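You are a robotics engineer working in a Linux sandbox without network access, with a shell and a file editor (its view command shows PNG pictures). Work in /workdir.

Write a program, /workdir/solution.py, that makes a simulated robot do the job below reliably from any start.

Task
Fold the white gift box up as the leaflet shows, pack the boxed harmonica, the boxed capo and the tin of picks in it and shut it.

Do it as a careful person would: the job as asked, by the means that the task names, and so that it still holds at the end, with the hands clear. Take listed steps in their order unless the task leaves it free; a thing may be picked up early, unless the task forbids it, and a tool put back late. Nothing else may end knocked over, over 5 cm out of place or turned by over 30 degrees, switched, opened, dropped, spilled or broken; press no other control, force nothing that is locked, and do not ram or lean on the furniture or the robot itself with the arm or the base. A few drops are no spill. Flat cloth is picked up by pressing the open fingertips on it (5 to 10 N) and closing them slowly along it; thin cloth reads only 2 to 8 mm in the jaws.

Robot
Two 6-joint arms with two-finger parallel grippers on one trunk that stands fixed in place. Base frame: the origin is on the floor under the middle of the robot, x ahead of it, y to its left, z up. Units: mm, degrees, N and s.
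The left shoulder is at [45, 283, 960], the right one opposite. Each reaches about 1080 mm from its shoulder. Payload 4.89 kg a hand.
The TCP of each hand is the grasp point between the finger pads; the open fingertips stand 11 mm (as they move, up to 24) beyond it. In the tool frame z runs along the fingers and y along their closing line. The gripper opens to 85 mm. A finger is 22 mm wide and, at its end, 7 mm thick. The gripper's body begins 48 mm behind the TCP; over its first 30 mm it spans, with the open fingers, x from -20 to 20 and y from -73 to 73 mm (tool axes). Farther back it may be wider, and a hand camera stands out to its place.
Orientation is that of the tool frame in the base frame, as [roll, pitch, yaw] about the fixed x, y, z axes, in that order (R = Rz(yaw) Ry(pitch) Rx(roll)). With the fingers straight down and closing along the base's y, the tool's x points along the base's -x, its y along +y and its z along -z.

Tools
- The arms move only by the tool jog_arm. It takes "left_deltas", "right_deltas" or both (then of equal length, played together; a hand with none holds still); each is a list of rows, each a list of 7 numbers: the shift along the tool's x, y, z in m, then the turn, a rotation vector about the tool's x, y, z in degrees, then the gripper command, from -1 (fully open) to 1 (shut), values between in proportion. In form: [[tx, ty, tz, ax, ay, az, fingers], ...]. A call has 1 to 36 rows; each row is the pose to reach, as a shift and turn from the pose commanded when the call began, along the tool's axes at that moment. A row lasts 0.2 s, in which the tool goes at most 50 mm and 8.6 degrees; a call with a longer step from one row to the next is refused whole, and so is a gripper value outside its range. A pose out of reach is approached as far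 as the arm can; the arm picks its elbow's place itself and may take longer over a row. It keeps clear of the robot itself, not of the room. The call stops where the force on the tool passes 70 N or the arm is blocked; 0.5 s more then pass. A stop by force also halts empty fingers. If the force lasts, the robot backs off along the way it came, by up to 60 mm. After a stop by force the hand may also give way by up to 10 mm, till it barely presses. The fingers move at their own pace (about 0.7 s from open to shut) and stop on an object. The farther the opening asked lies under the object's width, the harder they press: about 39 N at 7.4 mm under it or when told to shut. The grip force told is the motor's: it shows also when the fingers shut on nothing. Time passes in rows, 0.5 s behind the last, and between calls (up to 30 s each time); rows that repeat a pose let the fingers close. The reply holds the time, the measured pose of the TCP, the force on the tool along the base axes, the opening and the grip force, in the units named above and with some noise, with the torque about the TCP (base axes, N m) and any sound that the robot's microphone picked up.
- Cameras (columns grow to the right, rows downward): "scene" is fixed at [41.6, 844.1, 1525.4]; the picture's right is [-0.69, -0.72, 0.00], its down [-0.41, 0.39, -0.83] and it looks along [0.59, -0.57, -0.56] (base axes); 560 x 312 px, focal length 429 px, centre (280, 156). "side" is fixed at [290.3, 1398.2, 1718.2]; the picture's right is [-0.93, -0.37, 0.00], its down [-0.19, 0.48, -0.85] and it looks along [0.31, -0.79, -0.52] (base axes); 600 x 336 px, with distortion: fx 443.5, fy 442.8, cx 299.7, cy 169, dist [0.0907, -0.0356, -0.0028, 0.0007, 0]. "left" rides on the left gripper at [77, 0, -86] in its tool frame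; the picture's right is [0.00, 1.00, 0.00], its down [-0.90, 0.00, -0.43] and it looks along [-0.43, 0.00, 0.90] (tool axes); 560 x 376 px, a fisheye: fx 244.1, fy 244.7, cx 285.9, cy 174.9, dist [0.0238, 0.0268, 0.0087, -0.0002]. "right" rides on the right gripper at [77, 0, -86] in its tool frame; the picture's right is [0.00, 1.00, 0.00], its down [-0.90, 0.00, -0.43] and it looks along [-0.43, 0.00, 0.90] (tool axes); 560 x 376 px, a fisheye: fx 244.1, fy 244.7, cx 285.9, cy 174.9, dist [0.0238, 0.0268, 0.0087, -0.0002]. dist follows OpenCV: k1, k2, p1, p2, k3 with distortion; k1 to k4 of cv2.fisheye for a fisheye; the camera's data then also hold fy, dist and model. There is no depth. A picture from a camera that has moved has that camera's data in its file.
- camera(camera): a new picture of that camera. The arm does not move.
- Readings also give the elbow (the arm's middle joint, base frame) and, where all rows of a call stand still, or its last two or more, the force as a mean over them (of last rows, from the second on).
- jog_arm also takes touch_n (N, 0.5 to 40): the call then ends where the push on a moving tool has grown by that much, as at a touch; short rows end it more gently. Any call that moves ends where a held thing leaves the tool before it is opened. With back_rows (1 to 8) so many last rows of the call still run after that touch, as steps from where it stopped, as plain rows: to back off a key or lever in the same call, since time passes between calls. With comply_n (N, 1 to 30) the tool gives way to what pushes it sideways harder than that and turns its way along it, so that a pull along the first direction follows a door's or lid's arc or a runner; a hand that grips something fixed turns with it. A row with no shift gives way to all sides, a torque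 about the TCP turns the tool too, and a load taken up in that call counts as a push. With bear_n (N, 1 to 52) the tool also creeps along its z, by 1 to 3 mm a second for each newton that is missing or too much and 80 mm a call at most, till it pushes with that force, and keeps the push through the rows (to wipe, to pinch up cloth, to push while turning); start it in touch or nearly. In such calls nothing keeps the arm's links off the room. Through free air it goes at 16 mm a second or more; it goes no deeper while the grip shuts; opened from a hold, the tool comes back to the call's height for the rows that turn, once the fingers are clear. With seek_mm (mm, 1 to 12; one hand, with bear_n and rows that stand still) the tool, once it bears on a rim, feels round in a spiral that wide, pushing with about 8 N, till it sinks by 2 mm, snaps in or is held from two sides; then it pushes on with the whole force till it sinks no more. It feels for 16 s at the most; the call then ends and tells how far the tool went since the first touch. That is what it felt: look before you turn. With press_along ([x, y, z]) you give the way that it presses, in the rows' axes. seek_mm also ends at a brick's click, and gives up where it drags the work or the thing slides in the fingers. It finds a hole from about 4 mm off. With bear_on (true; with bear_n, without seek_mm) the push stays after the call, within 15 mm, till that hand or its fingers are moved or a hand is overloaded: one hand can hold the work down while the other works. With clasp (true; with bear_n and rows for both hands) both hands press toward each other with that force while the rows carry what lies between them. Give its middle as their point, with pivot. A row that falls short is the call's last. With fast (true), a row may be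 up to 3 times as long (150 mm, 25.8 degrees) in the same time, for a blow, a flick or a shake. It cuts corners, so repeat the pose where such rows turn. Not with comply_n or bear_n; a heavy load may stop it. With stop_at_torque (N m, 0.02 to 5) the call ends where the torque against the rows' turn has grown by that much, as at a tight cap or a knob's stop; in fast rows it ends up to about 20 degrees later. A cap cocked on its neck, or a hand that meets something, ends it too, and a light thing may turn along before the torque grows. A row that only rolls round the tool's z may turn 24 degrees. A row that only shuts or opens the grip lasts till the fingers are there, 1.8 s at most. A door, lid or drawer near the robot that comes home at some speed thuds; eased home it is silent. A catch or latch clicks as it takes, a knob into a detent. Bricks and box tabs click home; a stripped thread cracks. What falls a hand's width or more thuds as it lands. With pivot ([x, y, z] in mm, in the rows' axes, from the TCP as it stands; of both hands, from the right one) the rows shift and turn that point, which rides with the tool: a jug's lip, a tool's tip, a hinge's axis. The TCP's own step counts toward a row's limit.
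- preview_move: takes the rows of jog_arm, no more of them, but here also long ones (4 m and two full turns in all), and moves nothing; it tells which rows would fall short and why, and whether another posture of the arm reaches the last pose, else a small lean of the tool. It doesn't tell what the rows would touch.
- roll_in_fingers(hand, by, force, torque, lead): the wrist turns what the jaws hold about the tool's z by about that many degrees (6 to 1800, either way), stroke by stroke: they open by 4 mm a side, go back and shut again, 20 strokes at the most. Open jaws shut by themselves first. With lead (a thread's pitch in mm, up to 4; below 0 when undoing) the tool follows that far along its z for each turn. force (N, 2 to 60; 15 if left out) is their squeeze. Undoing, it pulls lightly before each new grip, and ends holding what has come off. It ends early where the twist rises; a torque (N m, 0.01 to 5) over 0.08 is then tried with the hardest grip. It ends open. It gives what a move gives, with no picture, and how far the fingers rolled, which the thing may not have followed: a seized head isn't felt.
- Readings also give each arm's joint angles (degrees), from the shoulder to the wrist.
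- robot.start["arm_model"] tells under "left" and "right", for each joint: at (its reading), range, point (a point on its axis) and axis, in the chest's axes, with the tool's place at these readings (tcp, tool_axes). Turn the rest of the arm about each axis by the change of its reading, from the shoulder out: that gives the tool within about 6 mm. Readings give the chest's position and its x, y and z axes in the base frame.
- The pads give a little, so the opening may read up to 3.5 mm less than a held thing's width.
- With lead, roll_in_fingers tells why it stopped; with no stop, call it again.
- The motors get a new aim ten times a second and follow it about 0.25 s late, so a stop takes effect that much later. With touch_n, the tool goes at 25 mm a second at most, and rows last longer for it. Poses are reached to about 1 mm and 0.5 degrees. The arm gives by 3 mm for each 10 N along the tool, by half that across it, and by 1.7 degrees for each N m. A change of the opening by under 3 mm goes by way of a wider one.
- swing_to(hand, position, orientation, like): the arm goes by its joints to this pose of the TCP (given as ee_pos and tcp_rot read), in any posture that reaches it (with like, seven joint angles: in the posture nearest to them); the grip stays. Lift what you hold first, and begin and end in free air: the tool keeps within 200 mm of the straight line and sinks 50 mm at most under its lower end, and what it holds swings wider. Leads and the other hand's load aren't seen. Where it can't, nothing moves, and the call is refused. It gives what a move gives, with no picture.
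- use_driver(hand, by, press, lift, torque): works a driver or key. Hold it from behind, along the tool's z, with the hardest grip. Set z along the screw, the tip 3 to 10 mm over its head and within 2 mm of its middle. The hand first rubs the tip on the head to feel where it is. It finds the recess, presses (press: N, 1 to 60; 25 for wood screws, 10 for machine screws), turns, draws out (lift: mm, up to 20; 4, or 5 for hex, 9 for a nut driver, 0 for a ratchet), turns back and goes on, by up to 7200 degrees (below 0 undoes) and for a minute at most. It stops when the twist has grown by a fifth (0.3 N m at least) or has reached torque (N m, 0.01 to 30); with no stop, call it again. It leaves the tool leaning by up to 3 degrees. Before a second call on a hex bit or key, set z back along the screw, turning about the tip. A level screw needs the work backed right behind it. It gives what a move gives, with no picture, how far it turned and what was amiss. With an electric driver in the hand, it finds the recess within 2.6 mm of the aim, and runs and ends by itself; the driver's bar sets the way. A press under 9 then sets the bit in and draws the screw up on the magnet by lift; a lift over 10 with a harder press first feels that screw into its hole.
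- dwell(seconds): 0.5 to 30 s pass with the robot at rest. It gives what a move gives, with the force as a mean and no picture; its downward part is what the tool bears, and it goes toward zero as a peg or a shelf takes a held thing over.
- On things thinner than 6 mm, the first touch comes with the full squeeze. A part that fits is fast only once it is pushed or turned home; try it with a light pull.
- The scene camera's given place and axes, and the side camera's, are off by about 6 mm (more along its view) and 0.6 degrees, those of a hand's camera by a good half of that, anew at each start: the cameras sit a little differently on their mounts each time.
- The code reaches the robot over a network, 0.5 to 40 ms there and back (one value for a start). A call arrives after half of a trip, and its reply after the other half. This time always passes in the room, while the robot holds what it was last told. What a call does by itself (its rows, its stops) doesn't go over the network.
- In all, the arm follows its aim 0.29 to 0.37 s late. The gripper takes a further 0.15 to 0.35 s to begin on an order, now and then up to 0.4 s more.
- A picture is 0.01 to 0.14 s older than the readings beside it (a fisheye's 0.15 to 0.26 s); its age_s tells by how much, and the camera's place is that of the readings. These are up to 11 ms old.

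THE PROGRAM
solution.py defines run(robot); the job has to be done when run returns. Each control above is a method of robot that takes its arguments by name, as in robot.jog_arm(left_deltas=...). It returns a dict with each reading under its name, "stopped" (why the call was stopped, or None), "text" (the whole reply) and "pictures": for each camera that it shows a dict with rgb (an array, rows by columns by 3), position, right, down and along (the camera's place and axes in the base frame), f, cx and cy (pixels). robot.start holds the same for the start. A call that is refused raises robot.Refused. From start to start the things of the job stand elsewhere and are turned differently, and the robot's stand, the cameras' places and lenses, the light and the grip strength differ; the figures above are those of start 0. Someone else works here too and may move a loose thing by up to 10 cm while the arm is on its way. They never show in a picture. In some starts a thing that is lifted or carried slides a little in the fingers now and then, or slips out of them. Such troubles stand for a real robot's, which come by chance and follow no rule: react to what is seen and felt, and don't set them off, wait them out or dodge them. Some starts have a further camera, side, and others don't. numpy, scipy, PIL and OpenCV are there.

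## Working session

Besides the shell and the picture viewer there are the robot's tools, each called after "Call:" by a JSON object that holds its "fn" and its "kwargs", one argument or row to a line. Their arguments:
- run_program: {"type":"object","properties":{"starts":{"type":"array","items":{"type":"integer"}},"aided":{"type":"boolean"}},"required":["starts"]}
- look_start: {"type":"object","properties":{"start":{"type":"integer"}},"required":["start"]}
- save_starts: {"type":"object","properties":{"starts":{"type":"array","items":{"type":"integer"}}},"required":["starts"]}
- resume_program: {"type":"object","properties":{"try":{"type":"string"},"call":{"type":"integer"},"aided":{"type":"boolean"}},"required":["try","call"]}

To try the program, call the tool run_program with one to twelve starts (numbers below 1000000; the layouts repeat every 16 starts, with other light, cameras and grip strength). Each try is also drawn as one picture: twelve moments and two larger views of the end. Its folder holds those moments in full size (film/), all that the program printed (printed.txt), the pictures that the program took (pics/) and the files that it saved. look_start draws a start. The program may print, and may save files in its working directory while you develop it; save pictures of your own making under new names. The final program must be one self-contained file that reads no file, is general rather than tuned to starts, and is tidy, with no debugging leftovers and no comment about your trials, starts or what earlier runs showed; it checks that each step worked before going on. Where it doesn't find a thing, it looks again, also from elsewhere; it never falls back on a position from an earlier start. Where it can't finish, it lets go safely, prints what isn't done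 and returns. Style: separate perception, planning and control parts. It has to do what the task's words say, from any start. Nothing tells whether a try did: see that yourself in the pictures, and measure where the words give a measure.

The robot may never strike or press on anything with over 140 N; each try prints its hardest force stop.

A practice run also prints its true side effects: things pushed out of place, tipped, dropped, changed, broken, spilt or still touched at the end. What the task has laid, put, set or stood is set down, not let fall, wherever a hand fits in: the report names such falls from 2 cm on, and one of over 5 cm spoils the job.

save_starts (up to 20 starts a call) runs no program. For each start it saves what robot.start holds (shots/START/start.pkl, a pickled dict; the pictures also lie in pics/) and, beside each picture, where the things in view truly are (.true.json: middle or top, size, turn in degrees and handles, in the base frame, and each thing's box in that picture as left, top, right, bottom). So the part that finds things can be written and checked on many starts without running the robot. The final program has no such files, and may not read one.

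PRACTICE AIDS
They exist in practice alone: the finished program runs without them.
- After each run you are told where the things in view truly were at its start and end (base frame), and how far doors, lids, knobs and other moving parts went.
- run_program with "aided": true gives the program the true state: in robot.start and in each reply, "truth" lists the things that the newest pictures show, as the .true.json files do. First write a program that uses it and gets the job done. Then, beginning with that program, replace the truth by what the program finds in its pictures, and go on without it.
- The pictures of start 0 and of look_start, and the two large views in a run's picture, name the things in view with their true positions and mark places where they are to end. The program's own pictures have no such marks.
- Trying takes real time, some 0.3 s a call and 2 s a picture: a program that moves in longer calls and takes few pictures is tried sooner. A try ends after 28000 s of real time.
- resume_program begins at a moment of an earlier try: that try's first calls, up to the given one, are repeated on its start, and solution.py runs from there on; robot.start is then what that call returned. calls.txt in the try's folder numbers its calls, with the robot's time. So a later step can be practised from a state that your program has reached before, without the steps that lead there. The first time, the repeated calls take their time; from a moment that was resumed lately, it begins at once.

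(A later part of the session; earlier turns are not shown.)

Call:
{"fn": "run_program", "kwargs": {
  "starts": [0,1,5,9,13,15],
  "aided": true
}}

```text
start 0: the program ran to its end; ended at 27 s after 20 calls; force stops 0; side effects: none; picture: runs/039_start0/film.png
truly, at the start (base frame, mm): white gift box middle [833.0, -120.0, 741.0], turned 37.0 degrees; boxed harmonica middle [766.0, 389.0, 750.0], turned 127.0 degrees; white gift box inside top [832.0, -118.0, 743.0], turned 37.0 degrees; boxed capo middle [803.0, -343.0, 749.0], turned -118.0 degrees; tin of picks middle [919.0, 384.0, 748.0], turned 149.0 degrees; white gift box lid flap middle [637.0, 139.0, 741.0], turned to -0.0 degrees (shut 90.0, open 0.0); white gift box right lid wing middle [775.0, 119.0, 741.0], turned to 0.0 degrees (shut 90.0, open 0.0); white gift box lid middle [700.0, 57.0, 741.0], turned to -0.0 degrees (shut 90.0, open 0.0); white gift box left lid wing middle [620.0, 1.0, 741.0], turned to 0.0 degrees (shut 90.0, open 0.0); white gift box left side middle [747.0, -185.0, 741.0], turned to -0.0 degrees (shut 90.0, open 0.0); white gift box left back ear middle [679.0, -95.0, 741.0], turned to 0.0 degrees (shut 90.0, open 0.0); white gift box left front ear middle [815.0, -274.0, 741.0], turned to -0.0 degrees (shut 90.0, open 0.0); white gift box right back ear middle [851.0, 35.0, 741.0], turned to 0.0 degrees (shut 90.0, open 0.0); white gift box back wall middle [765.0, -29.0, 741.0], turned to -0.0 degrees (shut 90.0, open 0.0)
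truly, at the end (base frame, mm): white gift box middle [791.0, -100.0, 741.0], turned 19.0 degrees; boxed harmonica middle [766.0, 389.0, 750.0], turned 127.0 degrees; white gift box inside top [791.0, -98.0, 743.0], turned 19.0 degrees; boxed capo middle [803.0, -343.0, 749.0], turned -118.0 degrees; tin of picks middle [919.0, 384.0, 748.0], turned 149.0 degrees; white gift box front wall middle [829.0, -207.0, 742.0], turned to 0.0 degrees (shut 90.0, open 0.0); white gift box wall top middle [839.0, -235.0, 742.0], turned to -0.0 degrees (shut 90.0, open 0.0); white gift box inner wall middle [848.0, -263.0, 742.0], turned to -0.0 degrees (shut 90.0, open 0.0); white gift box right lid wing middle [809.0, 144.0, 742.0], turned to 0.4 degrees (shut 90.0, open 0.0); white gift box left front ear middle [727.0, -242.0, 742.0], turned to 0.0 degrees (shut 90.0, open 0.0); white gift box lid middle [718.0, 109.0, 741.0], turned to -0.0 degrees (shut 90.0, open 0.0); white gift box lid flap middle [684.0, 206.0, 742.0], turned to 0.2 degrees (shut 90.0, open 0.0); white gift box left side middle [689.0, -136.0, 742.0], turned to 0.2 degrees (shut 90.0, open 0.0); white gift box right front ear middle [930.0, -170.0, 742.0], turned to 0.0 degrees (shut 90.0, open 0.0); white gift box right back ear middle [856.0, 42.0, 742.0], turned to 0.2 degrees (shut 90.0, open 0.0); white gift box right side middle [893.0, -64.0, 742.0], turned to 0.3 degrees (shut 90.0, open 0.0)
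truly, parts that move: white gift box lid flap turns from 90 (shut) to 0 (open) degrees: -0 at the start, -0 to 0.2 on the way, 0.2 at the end; white gift box right lid wing turns from 90 (shut) to 0 (open) degrees: 0 at the start, 0 to 0.4 on the way, 0.4 at the end; white gift box lid turns from 90 (shut) to 0 (open) degrees: -0 at the start, -0 to -0 on the way, -0 at the end; white gift box left lid wing turns from 90 (shut) to 0 (open) degrees: 0 at the start, 0 to 0.1 on the way, 0.1 at the end; white gift box left side turns from 90 (shut) to 0 (open) degrees: -0 at the start, -0 to 0.2 on the way, 0.2 at the end; white gift box left back ear turns from 90 (shut) to 0 (open) degrees: 0 at the start, 0 to 0.2 on the way, 0.2 at the end; white gift box left front ear turns from 90 (shut) to 0 (open) degrees: -0 at the start, -0 to -0 on the way, 0 at the end; white gift box right back ear turns from 90 (shut) to 0 (open) degrees: 0 at the start, 0 to 0.2 on the way, 0.2 at the end
left [  0.7 190.6   4.1] [0.3 0.  1.3] stopped in row 6 (left hand): the force on the tool changed by as much as was asked; the commanded pose now lies on the row's line, as far along as the tool got
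right [ -0.3 -37.4   3.9] [-0.5  0.3  1.3] stopped in row 6 (right hand): the force on the tool changed by as much as was asked; the commanded pose now lies on the row's line, as far along as the tool got
[(array([  0. , 189.8,   3.7]), array([0.3, 0.4, 3.4])), (array([ -0.4, -38.7,   3.3]), array([-1.4,  2.2,  4.8]))]
Frame(x=753, y=-85, z=740, yaw=0) [(array([ -0.3, 189.9,   3.5]), array([-1.6, -1.4,  5.5])), (array([  1.5, -40.8,   3.4]), array([ 1.8, -1.1,  5.5]))]

start 1: the program ran to its end; ended at 27 s after 20 calls; force stops 0; side effects: none; picture: runs/039_start1/film.png
truly, at the start (base frame, mm): white gift box middle [846.0, -147.0, 741.0], turned 13.0 degrees; boxed harmonica middle [789.0, 303.0, 750.0], turned 168.0 degrees; white gift box inside top [846.0, -146.0, 743.0], turned 13.0 degrees; boxed capo middle [898.0, -417.0, 749.0], turned -103.0 degrees; tin of picks middle [912.0, 454.0, 748.0], turned -70.0 degrees; white gift box left front ear middle [766.0, -282.0, 741.0], turned to -0.0 degrees (shut 90.0, open 0.0); white gift box lid flap middle [772.0, 169.0, 741.0], turned to -0.0 degrees (shut 90.0, open 0.0); white gift box left side middle [741.0, -172.0, 741.0], turned to -0.0 degrees (shut 90.0, open 0.0); white gift box front wall middle [872.0, -258.0, 741.0], turned to -0.0 degrees (shut 90.0, open 0.0); white gift box wall top middle [879.0, -287.0, 741.0], turned to -0.0 degrees (shut 90.0, open 0.0); white gift box inner wall middle [885.0, -316.0, 741.0], turned to -0.0 degrees (shut 90.0, open 0.0); white gift box left back ear middle [715.0, -62.0, 741.0], turned to 0.0 degrees (shut 90.0, open 0.0); white gift box left lid wing middle [700.0, 49.0, 741.0], turned to 0.0 degrees (shut 90.0, open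 0.0); white gift box lid middle [796.0, 68.0, 741.0], turned to -0.0 degrees (shut 90.0, open 0.0); white gift box right lid wing middle [890.0, 93.0, 741.0], turned to 0.0 degrees (shut 90.0, open 0.0); white gift box back wall middle [820.0, -37.0, 741.0], turned to -0.0 degrees (shut 90.0, open 0.0)
truly, at the end (base frame, mm): white gift box middle [839.0, -104.0, 741.0], turned 7.0 degrees; boxed harmonica middle [789.0, 303.0, 750.0], turned 168.0 degrees; white gift box inside top [839.0, -102.0, 743.0], turned 7.0 degrees; boxed capo middle [898.0, -417.0, 749.0], turned -103.0 degrees; tin of picks middle [912.0, 454.0, 748.0], turned -70.0 degrees; white gift box front wall middle [852.0, -217.0, 742.0], turned to 0.0 degrees (shut 90.0, open 0.0); white gift box wall top middle [856.0, -246.0, 742.0], turned to 0.0 degrees (shut 90.0, open 0.0); white gift box inner wall middle [859.0, -276.0, 742.0], turned to 0.0 degrees (shut 90.0, open 0.0); white gift box right lid wing middle [911.0, 130.0, 742.0], turned to 0.2 degrees (shut 90.0, open 0.0); white gift box right front ear middle [959.0, -204.0, 742.0], turned to 0.0 degrees (shut 90.0, open 0.0); white gift box lid flap middle [802.0, 218.0, 742.0], turned to 0.2 degrees (shut 90.0, open 0.0); white gift box lid middle [814.0, 116.0, 741.0], turned to -0.0 degrees (shut 90.0, open 0.0); white gift box left front ear middle [745.0, -228.0, 742.0], turned to 0.0 degrees (shut 90.0, open 0.0); white gift box right side middle [947.0, -92.0, 742.0], turned to 0.2 degrees (shut 90.0, open 0.0); white gift box left side middle [732.0, -116.0, 742.0], turned to 0.1 degrees (shut 90.0, open 0.0); white gift box left lid wing middle [717.0, 108.0, 742.0], turned to 0.1 degrees (shut 90.0, open 0.0)
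truly, parts that move: white gift box left front ear turns from 90 (shut) to 0 (open) degrees: -0 at the start, -0 to -0 on the way, 0 at the end; white gift box lid flap turns from 90 (shut) to 0 (open) degrees: -0 at the start, -0 to 0.2 on the way, 0.2 at the end; white gift box left side turns from 90 (shut) to 0 (open) degrees: -0 at the start, -0 to 0.1 on the way, 0.1 at the end; white gift box front wall turns from 90 (shut) to 0 (open) degrees: -0 at the start, -0 to -0 on the way, 0 at the end; white gift box wall top turns from 90 (shut) to 0 (open) degrees: -0 at the start, -0 to -0 on the way, 0 at the end; white gift box inner wall turns from 90 (shut) to 0 (open) degrees: -0 at the start, -0 to -0 on the way, 0 at the end; white gift box left back ear turns from 90 (shut) to 0 (open) degrees: 0 at the start, 0 to 0 on the way, 0 at the end; white gift box left lid wing turns from 90 (shut) to 0 (open) degrees: 0 at the start, 0 to 0.1 on the way, 0.1 at the end
left [  0.  190.7   3.9] [ 0.6 -0.2  0.9] stopped in row 6 (left hand): the force on the tool changed by as much as was asked; the commanded pose now lies on the row's line, as far along as the tool got
right [ -1.6 -40.9   3.9] [-0.2  0.4  1.5] stopped in row 6 (right hand): the force on the tool changed by as much as was asked; the commanded pose now lies on the row's line, as far along as the tool got
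[(array([  0. , 190.7,   3.6]), array([-0.1,  0.2,  3.3])), (array([ -0.2, -40.9,   3.3]), array([-3.4, -0.5,  5.7]))]
Frame(x=828, y=-85, z=740, yaw=0) [(array([ -1.1, 190.3,   3.4]), array([-1.2, -1.1,  4.7])), (array([  1.3, -40.9,   3.7]), array([ 0.5, -2.3,  5.4]))]

start 5: the program ran to its end; ended at 25 s after 20 calls; force stops 0; side effects: none; picture: runs/039_start5/film.png
truly, at the start (base frame, mm): white gift box middle [774.0, -118.0, 741.0], turned 0.0 degrees; boxed harmonica middle [674.0, 309.0, 750.0], turned 19.0 degrees; white gift box inside top [774.0, -116.0, 743.0], turned 0.0 degrees; boxed capo middle [728.0, -374.0, 749.0], turned -173.0 degrees; tin of picks middle [794.0, 473.0, 748.0], turned -106.0 degrees; white gift box left front ear middle [666.0, -230.0, 741.0], turned to -0.0 degrees (shut 90.0, open 0.0); white gift box inner wall middle [773.0, -291.0, 741.0], turned to -0.0 degrees (shut 90.0, open 0.0); white gift box wall top middle [773.0, -261.0, 741.0], turned to -0.0 degrees (shut 90.0, open 0.0); white gift box front wall middle [774.0, -231.0, 741.0], turned to -0.0 degrees (shut 90.0, open 0.0); white gift box lid flap middle [777.0, 207.0, 741.0], turned to -0.0 degrees (shut 90.0, open 0.0); white gift box left side middle [666.0, -117.0, 741.0], turned to -0.0 degrees (shut 90.0, open 0.0); white gift box left lid wing middle [678.0, 107.0, 741.0], turned to 0.0 degrees (shut 90.0, open 0.0); white gift box right front ear middle [882.0, -231.0, 741.0], turned to -0.0 degrees (shut 90.0, open 0.0); white gift box lid middle [776.0, 103.0, 741.0], turned to 0.0 degrees (shut 90.0, open 0.0); white gift box right side middle [883.0, -119.0, 741.0], turned to -0.0 degrees (shut 90.0, open 0.0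); white gift box left back ear middle [667.0, -5.0, 741.0], turned to 0.0 degrees (shut 90.0, open 0.0)
truly, at the end (base frame, mm): white gift box middle [738.0, -95.0, 742.0], turned -1.0 degrees; boxed harmonica middle [674.0, 309.0, 750.0], turned 19.0 degrees; white gift box inside top [738.0, -93.0, 743.0], turned -1.0 degrees; boxed capo middle [728.0, -374.0, 749.0], turned -173.0 degrees; tin of picks middle [794.0, 473.0, 748.0], turned -106.0 degrees; white gift box front wall middle [736.0, -208.0, 742.0], turned to 0.0 degrees (shut 90.0, open 0.0); white gift box wall top middle [736.0, -238.0, 742.0], turned to 0.0 degrees (shut 90.0, open 0.0); white gift box lid flap middle [743.0, 230.0, 742.0], turned to 0.1 degrees (shut 90.0, open 0.0); white gift box inner wall middle [735.0, -268.0, 742.0], turned to 0.0 degrees (shut 90.0, open 0.0); white gift box lid middle [741.0, 126.0, 741.0], turned to 0.0 degrees (shut 90.0, open 0.0); white gift box right front ear middle [844.0, -209.0, 742.0], turned to 0.1 degrees (shut 90.0, open 0.0); white gift box right lid wing middle [839.0, 128.0, 742.0], turned to 0.1 degrees (shut 90.0, open 0.0); white gift box left lid wing middle [644.0, 131.0, 742.0], turned to 0.2 degrees (shut 90.0, open 0.0); white gift box left front ear middle [628.0, -206.0, 742.0], turned to 0.0 degrees (shut 90.0, open 0.0); white gift box right side middle [846.0, -97.0, 742.0], turned to 0.1 degrees (shut 90.0, open 0.0); white gift box back wall middle [739.0, 18.0, 741.0], turned to -0.0 degrees (shut 90.0, open 0.0)
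truly, parts that move: white gift box left front ear turns from 90 (shut) to 0 (open) degrees: -0 at the start, -0 to -0 on the way, 0 at the end; white gift box inner wall turns from 90 (shut) to 0 (open) degrees: -0 at the start, -0 to -0 on the way, 0 at the end; white gift box wall top turns from 90 (shut) to 0 (open) degrees: -0 at the start, -0 to -0 on the way, 0 at the end; white gift box front wall turns from 90 (shut) to 0 (open) degrees: -0 at the start, -0 to -0 on the way, 0 at the end; white gift box lid flap turns from 90 (shut) to 0 (open) degrees: -0 at the start, -0 to 0.1 on the way, 0.1 at the end; white gift box left side turns from 90 (shut) to 0 (open) degrees: -0 at the start, -0 to 0.1 on the way, 0.1 at the end; white gift box left lid wing turns from 90 (shut) to 0 (open) degrees: 0 at the start, 0 to 0.2 on the way, 0.2 at the end; white gift box right front ear turns from 90 (shut) to 0 (open) degrees: -0 at the start, -0 to 0.1 on the way, 0.1 at the end
left [1.000e-01 1.905e+02 3.800e+00] [ 0.1  0.5 -0.1] stopped in row 6 (left hand): the force on the tool changed by as much as was asked; the commanded pose now lies on the row's line, as far along as the tool got
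right [ -0.2 -39.    3.9] [ 0.6 -0.4  1.7] stopped in row 6 (right hand): the force on the tool changed by as much as was asked; the commanded pose now lies on the row's line, as far along as the tool got
[(array([-1.000e-01,  1.898e+02,  3.900e+00]), array([-0.2, -0.3,  3.2])), (array([ -0.2, -39.1,   3.4]), array([-0.6,  1.8,  5.2]))]
Frame(x=718, y=-85, z=740, yaw=0) [(array([  0.7, 188.3,   3.6]), array([ 1. , -0.7,  4.8])), (array([  1.7, -42.4,   3.3]), array([ 2.1, -3. ,  7. ]))]

start 9: the program ran to its end; ended at 27 s after 20 calls; force stops 0; side effects: none; picture: runs/039_start9/film.png
truly, at the start (base frame, mm): white gift box middle [833.0, -132.0, 741.0], turned 30.0 degrees; boxed harmonica middle [859.0, 341.0, 750.0], turned -8.0 degrees; white gift box inside top [832.0, -130.0, 743.0], turned 30.0 degrees; boxed capo middle [858.0, -412.0, 749.0], turned 130.0 degrees; tin of picks middle [937.0, 338.0, 748.0], turned -2.0 degrees; white gift box lid flap middle [671.0, 150.0, 741.0], turned to -0.0 degrees (shut 90.0, open 0.0); white gift box left back ear middle [683.0, -88.0, 741.0], turned to 0.0 degrees (shut 90.0, open 0.0); white gift box lid middle [723.0, 60.0, 741.0], turned to -0.0 degrees (shut 90.0, open 0.0); white gift box left side middle [739.0, -186.0, 741.0], turned to -0.0 degrees (shut 90.0, open 0.0); white gift box right lid wing middle [805.0, 112.0, 741.0], turned to 0.0 degrees (shut 90.0, open 0.0); white gift box left lid wing middle [636.0, 14.0, 741.0], turned to 0.0 degrees (shut 90.0, open 0.0); white gift box left front ear middle [795.0, -283.0, 741.0], turned to -0.0 degrees (shut 90.0, open 0.0); white gift box back wall middle [776.0, -34.0, 741.0], turned to -0.0 degrees (shut 90.0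, open 0.0); white gift box right back ear middle [870.0, 20.0, 741.0], turned to 0.0 degrees (shut 90.0, open 0.0)
truly, at the end (base frame, mm): white gift box middle [795.0, -100.0, 741.0], turned 14.0 degrees; boxed harmonica middle [859.0, 341.0, 750.0], turned -8.0 degrees; white gift box inside top [795.0, -98.0, 743.0], turned 14.0 degrees; boxed capo middle [858.0, -412.0, 749.0], turned 130.0 degrees; tin of picks middle [937.0, 338.0, 748.0], turned -2.0 degrees; white gift box front wall middle [822.0, -210.0, 742.0], turned to 0.0 degrees (shut 90.0, open 0.0); white gift box wall top middle [830.0, -239.0, 742.0], turned to -0.0 degrees (shut 90.0, open 0.0); white gift box right lid wing middle [836.0, 142.0, 742.0], turned to 0.4 degrees (shut 90.0, open 0.0); white gift box inner wall middle [837.0, -267.0, 742.0], turned to -0.0 degrees (shut 90.0, open 0.0); white gift box left front ear middle [717.0, -235.0, 742.0], turned to 0.0 degrees (shut 90.0, open 0.0); white gift box lid flap middle [717.0, 215.0, 742.0], turned to 0.1 degrees (shut 90.0, open 0.0); white gift box lid middle [742.0, 115.0, 742.0], turned to -0.0 degrees (shut 90.0, open 0.0); white gift box right front ear middle [927.0, -183.0, 742.0], turned to 0.0 degrees (shut 90.0, open 0.0); white gift box left side middle [690.0, -126.0, 742.0], turned to 0.1 degrees (shut 90.0, open 0.0); white gift box right back ear middle [873.0, 35.0, 742.0], turned to 0.2 degrees (shut 90.0, open 0.0); white gift box right side middle [900.0, -74.0, 742.0], turned to 0.2 degrees (shut 90.0, open 0.0)
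truly, parts that move: white gift box lid flap turns from 90 (shut) to 0 (open) degrees: -0 at the start, -0 to 0.1 on the way, 0.1 at the end; white gift box left back ear turns from 90 (shut) to 0 (open) degrees: 0 at the start, 0 to 0 on the way, 0 at the end; white gift box lid turns from 90 (shut) to 0 (open) degrees: -0 at the start, -0 to -0 on the way, -0 at the end; white gift box left side turns from 90 (shut) to 0 (open) degrees: -0 at the start, -0 to 0.1 on the way, 0.1 at the end; white gift box right lid wing turns from 90 (shut) to 0 (open) degrees: 0 at the start, 0 to 0.4 on the way, 0.4 at the end; white gift box left lid wing turns from 90 (shut) to 0 (open) degrees: 0 at the start, 0 to 0 on the way, 0 at the end; white gift box left front ear turns from 90 (shut) to 0 (open) degrees: -0 at the start, -0 to -0 on the way, 0 at the end; white gift box back wall turns from 90 (shut) to 0 (open) degrees: -0 at the start, -0 to -0 on the way, -0 at the end
left [  0.8 189.9   3.8] [-0.6  0.6  0.8] stopped in row 6 (left hand): the force on the tool changed by as much as was asked; the commanded pose now lies on the row's line, as far along as the tool got
right [  1.1 -40.    3.9] [0.9 0.  0.4] stopped in row 6 (right hand): the force on the tool changed by as much as was asked; the commanded pose now lies on the row's line, as far along as the tool got
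[(array([1.0e-01, 1.9e+02, 3.7e+00]), array([1.1, 0.3, 3.4])), (array([ -0.6, -40.6,   3.6]), array([0.8, 1.1, 3.1]))]
Frame(x=763, y=-85, z=740, yaw=0) [(array([ -0.8, 188.7,   3.5]), array([-1.4, -1.6,  5.2])), (array([ -0.1, -41.6,   3.6]), array([ 2.3, -1.2,  4.8]))]

start 13: the program ran to its end; ended at 29 s after 20 calls; force stops 0; side effects: none; picture: runs/039_start13/film.png
truly, at the start (base frame, mm): white gift box middle [717.0, -162.0, 741.0], turned -29.0 degrees; boxed harmonica middle [722.0, 424.0, 750.0], turned -171.0 degrees; white gift box inside top [717.0, -161.0, 743.0], turned -29.0 degrees; boxed capo middle [640.0, -417.0, 749.0], turned 122.0 degrees; tin of picks middle [854.0, 262.0, 748.0], turned -85.0 degrees; white gift box inner wall middle [634.0, -314.0, 741.0], turned to -0.0 degrees (shut 90.0, open 0.0); white gift box wall top middle [648.0, -288.0, 741.0], turned to -0.0 degrees (shut 90.0, open 0.0); white gift box front wall middle [662.0, -262.0, 741.0], turned to -0.0 degrees (shut 90.0, open 0.0); white gift box left lid wing middle [739.0, 82.0, 741.0], turned to 0.0 degrees (shut 90.0, open 0.0); white gift box right front ear middle [757.0, -313.0, 741.0], turned to -0.0 degrees (shut 90.0, open 0.0); white gift box left front ear middle [568.0, -209.0, 741.0], turned to -0.0 degrees (shut 90.0, open 0.0); white gift box left back ear middle [676.0, -12.0, 741.0], turned to 0.0 degrees (shut 90.0, open 0.0); white gift box right side middle [811.0, -214.0, 741.0], turned to -0.0 degrees (shut 90.0, open 0.0); white gift box lid middle [823.0, 32.0, 741.0], turned to 0.0 degrees (shut 90.0, open 0.0); white gift box lid flap middle [872.0, 123.0, 741.0], turned to -0.0 degrees (shut 90.0,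 open 0.0); white gift box left side middle [622.0, -110.0, 741.0], turned to -0.0 degrees (shut 90.0, open 0.0)
truly, at the end (base frame, mm): white gift box middle [688.0, -102.0, 742.0], turned -11.0 degrees; boxed harmonica middle [722.0, 424.0, 750.0], turned -171.0 degrees; white gift box inside top [688.0, -100.0, 743.0], turned -11.0 degrees; boxed capo middle [640.0, -417.0, 749.0], turned 122.0 degrees; tin of picks middle [854.0, 262.0, 748.0], turned -85.0 degrees; white gift box lid flap middle [752.0, 217.0, 742.0], turned to 0.3 degrees (shut 90.0, open 0.0); white gift box front wall middle [666.0, -213.0, 742.0], turned to 0.0 degrees (shut 90.0, open 0.0); white gift box right front ear middle [772.0, -233.0, 742.0], turned to 0.0 degrees (shut 90.0, open 0.0); white gift box wall top middle [660.0, -242.0, 742.0], turned to -0.0 degrees (shut 90.0, open 0.0); white gift box lid middle [732.0, 115.0, 741.0], turned to 0.0 degrees (shut 90.0, open 0.0); white gift box inner wall middle [654.0, -271.0, 742.0], turned to -0.0 degrees (shut 90.0, open 0.0); white gift box left lid wing middle [637.0, 138.0, 742.0], turned to 0.3 degrees (shut 90.0, open 0.0); white gift box right side middle [794.0, -123.0, 742.0], turned to 0.2 degrees (shut 90.0, open 0.0); white gift box right lid wing middle [828.0, 99.0, 742.0], turned to 0.3 degrees (shut 90.0, open 0.0); white gift box left front ear middle [560.0, -190.0, 742.0], turned to 0.0 degrees (shut 90.0, open 0.0); white gift box back wall middle [710.0, 10.0, 742.0], turned to -0.0 degrees (shut 90.0, open 0.0)
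truly, parts that move: white gift box inner wall turns from 90 (shut) to 0 (open) degrees: -0 at the start, -0 to -0 on the way, -0 at the end; white gift box wall top turns from 90 (shut) to 0 (open) degrees: -0 at the start, -0 to -0 on the way, -0 at the end; white gift box front wall turns from 90 (shut) to 0 (open) degrees: -0 at the start, -0 to -0 on the way, 0 at the end; white gift box left lid wing turns from 90 (shut) to 0 (open) degrees: 0 at the start, 0 to 0.3 on the way, 0.3 at the end; white gift box right front ear turns from 90 (shut) to 0 (open) degrees: -0 at the start, -0 to -0 on the way, 0 at the end; white gift box left front ear turns from 90 (shut) to 0 (open) degrees: -0 at the start, -0 to -0 on the way, 0 at the end; white gift box left back ear turns from 90 (shut) to 0 (open) degrees: 0 at the start, 0 to 0.1 on the way, 0.1 at the end; white gift box right side turns from 90 (shut) to 0 (open) degrees: -0 at the start, -0 to 0.2 on the way, 0.2 at the end
left [  0.3 190.6   4.1] [0.2 0.  1.4] stopped in row 6 (left hand): the force on the tool changed by as much as was asked; the commanded pose now lies on the row's line, as far along as the tool got
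right [ -0.6 -39.1   3.8] [0.2 0.4 0.9] stopped in row 6 (right hand): the force on the tool changed by as much as was asked; the commanded pose now lies on the row's line, as far along as the tool got
[(array([1.000e-01, 1.905e+02, 3.700e+00]), array([0.5, 0.1, 3.3])), (array([ -0.8, -39.4,   3.5]), array([1. , 1. , 3.8]))]
Frame(x=670, y=-85, z=740, yaw=0) [(array([  0.7, 190.4,   3.7]), array([ 1.3, -1.4,  4.4])), (array([ -0.8, -40.5,   3.3]), array([ 0.2, -2.3,  6.5]))]

start 15: the program ran to its end; ended at 27 s after 20 calls; force stops 0; side effects: none; picture: runs/039_start15/film.png
truly, at the start (base frame, mm): white gift box middle [744.0, -63.0, 741.0], turned -24.0 degrees; boxed harmonica middle [667.0, 449.0, 750.0], turned 3.0 degrees; white gift box inside top [745.0, -61.0, 743.0], turned -24.0 degrees; boxed capo middle [636.0, -407.0, 749.0], turned 30.0 degrees; tin of picks middle [624.0, 325.0, 748.0], turned -91.0 degrees; white gift box inner wall middle [674.0, -220.0, 741.0], turned to -0.0 degrees (shut 90.0, open 0.0); white gift box left front ear middle [600.0, -121.0, 741.0], turned to -0.0 degrees (shut 90.0, open 0.0); white gift box wall top middle [686.0, -194.0, 741.0], turned to -0.0 degrees (shut 90.0, open 0.0); white gift box left lid wing middle [747.0, 182.0, 741.0], turned to 0.0 degrees (shut 90.0, open 0.0); white gift box front wall middle [698.0, -166.0, 741.0], turned to -0.0 degrees (shut 90.0, open 0.0); white gift box left back ear middle [692.0, 84.0, 741.0], turned to 0.0 degrees (shut 90.0, open 0.0); white gift box lid flap middle [877.0, 233.0, 741.0], turned to -0.0 degrees (shut 90.0, open 0.0); white gift box right front ear middle [797.0, -210.0, 741.0], turned to -0.0 degrees (shut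 90.0, open 0.0); white gift box lid middle [835.0, 139.0, 741.0], turned to 0.0 degrees (shut 90.0, open 0.0); white gift box left side middle [646.0, -19.0, 741.0], turned to -0.0 degrees (shut 90.0, open 0.0); white gift box back wall middle [791.0, 40.0, 741.0], turned to -0.0 degrees (shut 90.0, open 0.0)
truly, at the end (base frame, mm): white gift box middle [684.0, -75.0, 742.0], turned -13.0 degrees; boxed harmonica middle [667.0, 449.0, 750.0], turned 3.0 degrees; white gift box inside top [684.0, -74.0, 743.0], turned -13.0 degrees; boxed capo middle [636.0, -407.0, 749.0], turned 30.0 degrees; tin of picks middle [624.0, 325.0, 748.0], turned -91.0 degrees; white gift box wall top middle [653.0, -215.0, 742.0], turned to -0.0 degrees (shut 90.0, open 0.0); white gift box front wall middle [659.0, -186.0, 742.0], turned to 0.0 degrees (shut 90.0, open 0.0); white gift box right front ear middle [765.0, -209.0, 742.0], turned to 0.0 degrees (shut 90.0, open 0.0); white gift box lid middle [733.0, 141.0, 741.0], turned to 0.0 degrees (shut 90.0, open 0.0); white gift box inner wall middle [646.0, -244.0, 742.0], turned to -0.0 degrees (shut 90.0, open 0.0); white gift box left lid wing middle [638.0, 165.0, 742.0], turned to 0.3 degrees (shut 90.0, open 0.0); white gift box lid flap middle [755.0, 241.0, 742.0], turned to 0.1 degrees (shut 90.0, open 0.0); white gift box right side middle [790.0, -99.0, 742.0], turned to 0.2 degrees (shut 90.0, open 0.0); white gift box right lid wing middle [829.0, 122.0, 742.0], turned to 0.3 degrees (shut 90.0, open 0.0); white gift box back wall middle [709.0, 35.0, 742.0], turned to -0.0 degrees (shut 90.0, open 0.0); white gift box left front ear middle [554.0, -161.0, 742.0], turned to 0.0 degrees (shut 90.0, open 0.0)
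truly, parts that move: white gift box inner wall turns from 90 (shut) to 0 (open) degrees: -0 at the start, -0 to -0 on the way, -0 at the end; white gift box left front ear turns from 90 (shut) to 0 (open) degrees: -0 at the start, -0 to -0 on the way, 0 at the end; white gift box wall top turns from 90 (shut) to 0 (open) degrees: -0 at the start, -0 to -0 on the way, -0 at the end; white gift box left lid wing turns from 90 (shut) to 0 (open) degrees: 0 at the start, 0 to 0.3 on the way, 0.3 at the end; white gift box front wall turns from 90 (shut) to 0 (open) degrees: -0 at the start, -0 to -0 on the way, 0 at the end; white gift box left back ear turns from 90 (shut) to 0 (open) degrees: 0 at the start, 0 to 0.2 on the way, 0.2 at the end; white gift box lid flap turns from 90 (shut) to 0 (open) degrees: -0 at the start, -0 to 0.1 on the way, 0.1 at the end; white gift box right front ear turns from 90 (shut) to 0 (open) degrees: -0 at the start, -0 to -0 on the way, 0 at the end
left [  0. 190.   4.] [0.3 0.1 1.3] stopped in row 6 (left hand): the force on the tool changed by as much as was asked; the commanded pose now lies on the row's line, as far along as the tool got
right [  0.6 -41.    4. ] [0.3 0.1 1.1] stopped in row 5 (right hand): the force on the tool changed by as much as was asked; the commanded pose now lies on the row's line, as far along as the tool got
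[(array([  0. , 190. ,   3.7]), array([-1.1, -0. ,  3.8])), (array([  0.7, -40.6,   3.6]), array([-1.6, -2. ,  4.2]))]
Frame(x=658, y=-85, z=740, yaw=0) [(array([  0.3, 191.2,   3.4]), array([2.8, 1.5, 6.6])), (array([  1. , -40.2,   3.3]), array([2.1, 0.6, 6.6]))]
```

```bash
cd /workdir; ls; ls dev dev/parts; cat dev/parts/00_head.py; cat dev/parts/40_hands.py
```

```text
dev
pics
runs
shots
solution.py
start0
v
dev:
cam.py
e1.py
kin.py
lib0.py
lib0_shut.py
m.py
mk
mock.py
p
parts
s1_sides.py
s2_ears.py
s3_roll.py

dev/parts:
00_head.py
40_hands.py
"""Fold the gift box as its leaflet shows, pack the harmonica, capo and tin, and shut it.

The file has five parts: the shapes of the things, perception, planning, control and the job.
Units are mm, degrees, N and s. The box frame has its origin on the table under the middle of
the box's floor, y toward the lid and z up.
"""
from dataclasses import dataclass, field

import cv2
import numpy as np
from scipy.ndimage import gaussian_filter1d, map_coordinates
from scipy.optimize import least_squares
from scipy.spatial.transform import Rotation

HANDS = ("left", "right")
SIDE_OF = {"left": 1, "right": -1}
X, Y, UP = np.eye(3)
DOWN = np.diag([-1.0, 1.0, -1.0])  # fingers straight down, closing along y


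class Unfinished(Exception):
    """A step of the job could not be done."""


def vec(*values):
    return np.array(values, float)


def cos(degrees):
    return np.cos(np.radians(degrees))


def sin(degrees):
    return np.sin(np.radians(degrees))


def turn(rotation_vector):
    return Rotation.from_rotvec(rotation_vector, degrees=True).as_matrix()


def turn_between(start, end):
    """The rotation vector, in the axes of start, that leads to end."""
    return Rotation.from_matrix(start.T @ end).as_rotvec(degrees=True)


def wrap(angle, period=360):
    return (angle + period / 2) % period - period / 2


@dataclass(frozen=True)
class Frame:
    """A place and heading on the table."""

    x: float = 0.0
    y: float = 0.0
    z: float = 0.0
    yaw: float = 0.0

    @property
    def origin(self):
        return vec(self.x, self.y, self.z)

    @property
    def axes(self):
        c, s = cos(self.yaw), sin(self.yaw)
        return np.array([[c, -s, 0], [s, c, 0], [0, 0, 1]])

    def to_base(self, points):
        return np.asarray(points) @ self.axes.T + self.origin

    def from_base(self, points):
        return (np.asarray(points) - self.origin) @ self.axes

    def moved(self, x=0.0, y=0.0, yaw=0.0, z=0.0):
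        return Frame(self.x + x, self.y + y, self.z + z, self.yaw + yaw)


# ---------------------------------------------------------------------------- control


class Hands:
    """Leads the fingertips along paths and reads what they feel.

    A path is a list of (tip, axes) or (tip, axes, opening) in some frame. The tip is where the
    fingers end when they are shut.
    """

    def __init__(self, robot):
        self.robot = robot
        self.reading = robot.start
        self.aim = {hand: self.pose(hand) for hand in HANDS}
        self.opening = {hand: min(self.width(hand), FULL_OPENING) for hand in HANDS}
        self.heard = []

    def pose(self, hand, frame=Frame()):
        axes = Rotation.from_euler("xyz", self.reading[f"{hand}_tcp_rot"], degrees=True).as_matrix()
        tip = self.reading[f"{hand}_ee_pos"] + TIP * axes[:, 2]
        return frame.from_base(tip), frame.axes.T @ axes

    def tip(self, hand, frame=Frame()):
        return self.pose(hand, frame)[0]

    def force(self, hand, frame=Frame()):
        force = self.reading.get(f"{hand}_mean force", self.reading[f"{hand}_wrist_force"])
        return np.asarray(force) @ frame.axes

    def width(self, hand):
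        return self.reading[f"{hand}_gripper_width"]

    def move(self, hand, frame, path, **options):
        return self.move_together(frame, {hand: path}, **options)

    def move_together(self, frame, paths, speed=200, rest=0, **feel):
        """Play the paths side by side, then rest for some rows. True unless the robot stopped them."""
        steps = self._steps(frame, paths, speed * ROW_TIME)
        steps += steps[-1:] * rest
        for first in range(0, len(steps), ROWS_PER_CALL):
            part = steps[first:first + ROWS_PER_CALL]
            rows = {f"{hand}_deltas": [self._row(hand, *step[hand]) for step in part] for hand in paths}
            self._take(self.robot.jog_arm(**rows, **feel))
            stopped = self.reading["stopped"]
            for hand in paths:
                tip, axes, self.opening[hand] = part[-1][hand]
                self.aim[hand] = self.pose(hand) if stopped or "bear_n" in feel else (tip, axes)
            self._trust_free_hands()
            if stopped:
                return False
        return True

    def stay(self, hand, rows=3, opening=None, **feel):
        """Keep the pose, to feel the mean force or to work the fingers."""
        opening = self.opening[hand] if opening is None else opening
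        return self.move(hand, Frame(), [(*self.aim[hand], opening)], rest=rows - 1, **feel)

    def wait(self, seconds):
        while seconds > 0:
            self._take(self.robot.dwell(seconds=float(np.clip(seconds, 0.5, 30))))
            seconds -= 30

    def _take(self, reading):
        self.reading = reading
        self.heard += [line for line in reading["text"].splitlines() if line.startswith("heard")]

    def _trust_free_hands(self):
        """A hand that nothing pushes is where it was told to be, whatever the bookkeeping says."""
        for hand in HANDS:
            if np.linalg.norm(self.force(hand)) < 2.5 and np.linalg.norm(self.tip(hand) - self.aim[hand][0]) > 3.5:
                self.aim[hand] = self.pose(hand)

    def _steps(self, frame, paths, stride):
        now = {hand: (*self.aim[hand], self.opening[hand]) for hand in paths}
        steps = []
        for index in range(max(map(len, paths.values()))):
            goal = {}
            for hand, path in paths.items():
                tip, axes, *opening = path[min(index, len(path) - 1)]
                goal[hand] = (frame.to_base(tip), frame.axes @ axes, opening[0] if opening else now[hand][2])
            shift = {hand: goal[hand][0] - now[hand][0] for hand in paths}
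            twist = {hand: turn_between(now[hand][1], goal[hand][1]) for hand in paths}
            count = 1 + int(max(max(np.linalg.norm(shift[hand]) / stride, np.linalg.norm(twist[hand]) / ROW_TURN)
                                for hand in paths))
            for share in np.arange(1, count + 1) / count:
                steps.append({hand: (now[hand][0] + share * shift[hand], now[hand][1] @ turn(share * twist[hand]),
                                     goal[hand][2]) for hand in paths})
            now = goal
        return steps

    def _row(self, hand, tip, axes, opening):
        tip0, axes0 = self.aim[hand]
        shift = (tip - TIP * axes[:, 2] - tip0 + TIP * axes0[:, 2]) @ axes0
        fingers = np.clip(1 - 2 * opening / FULL_OPENING, -1, 1)
        return [float(value) for value in (*shift / 1000, *turn_between(axes0, axes), fingers)]
```

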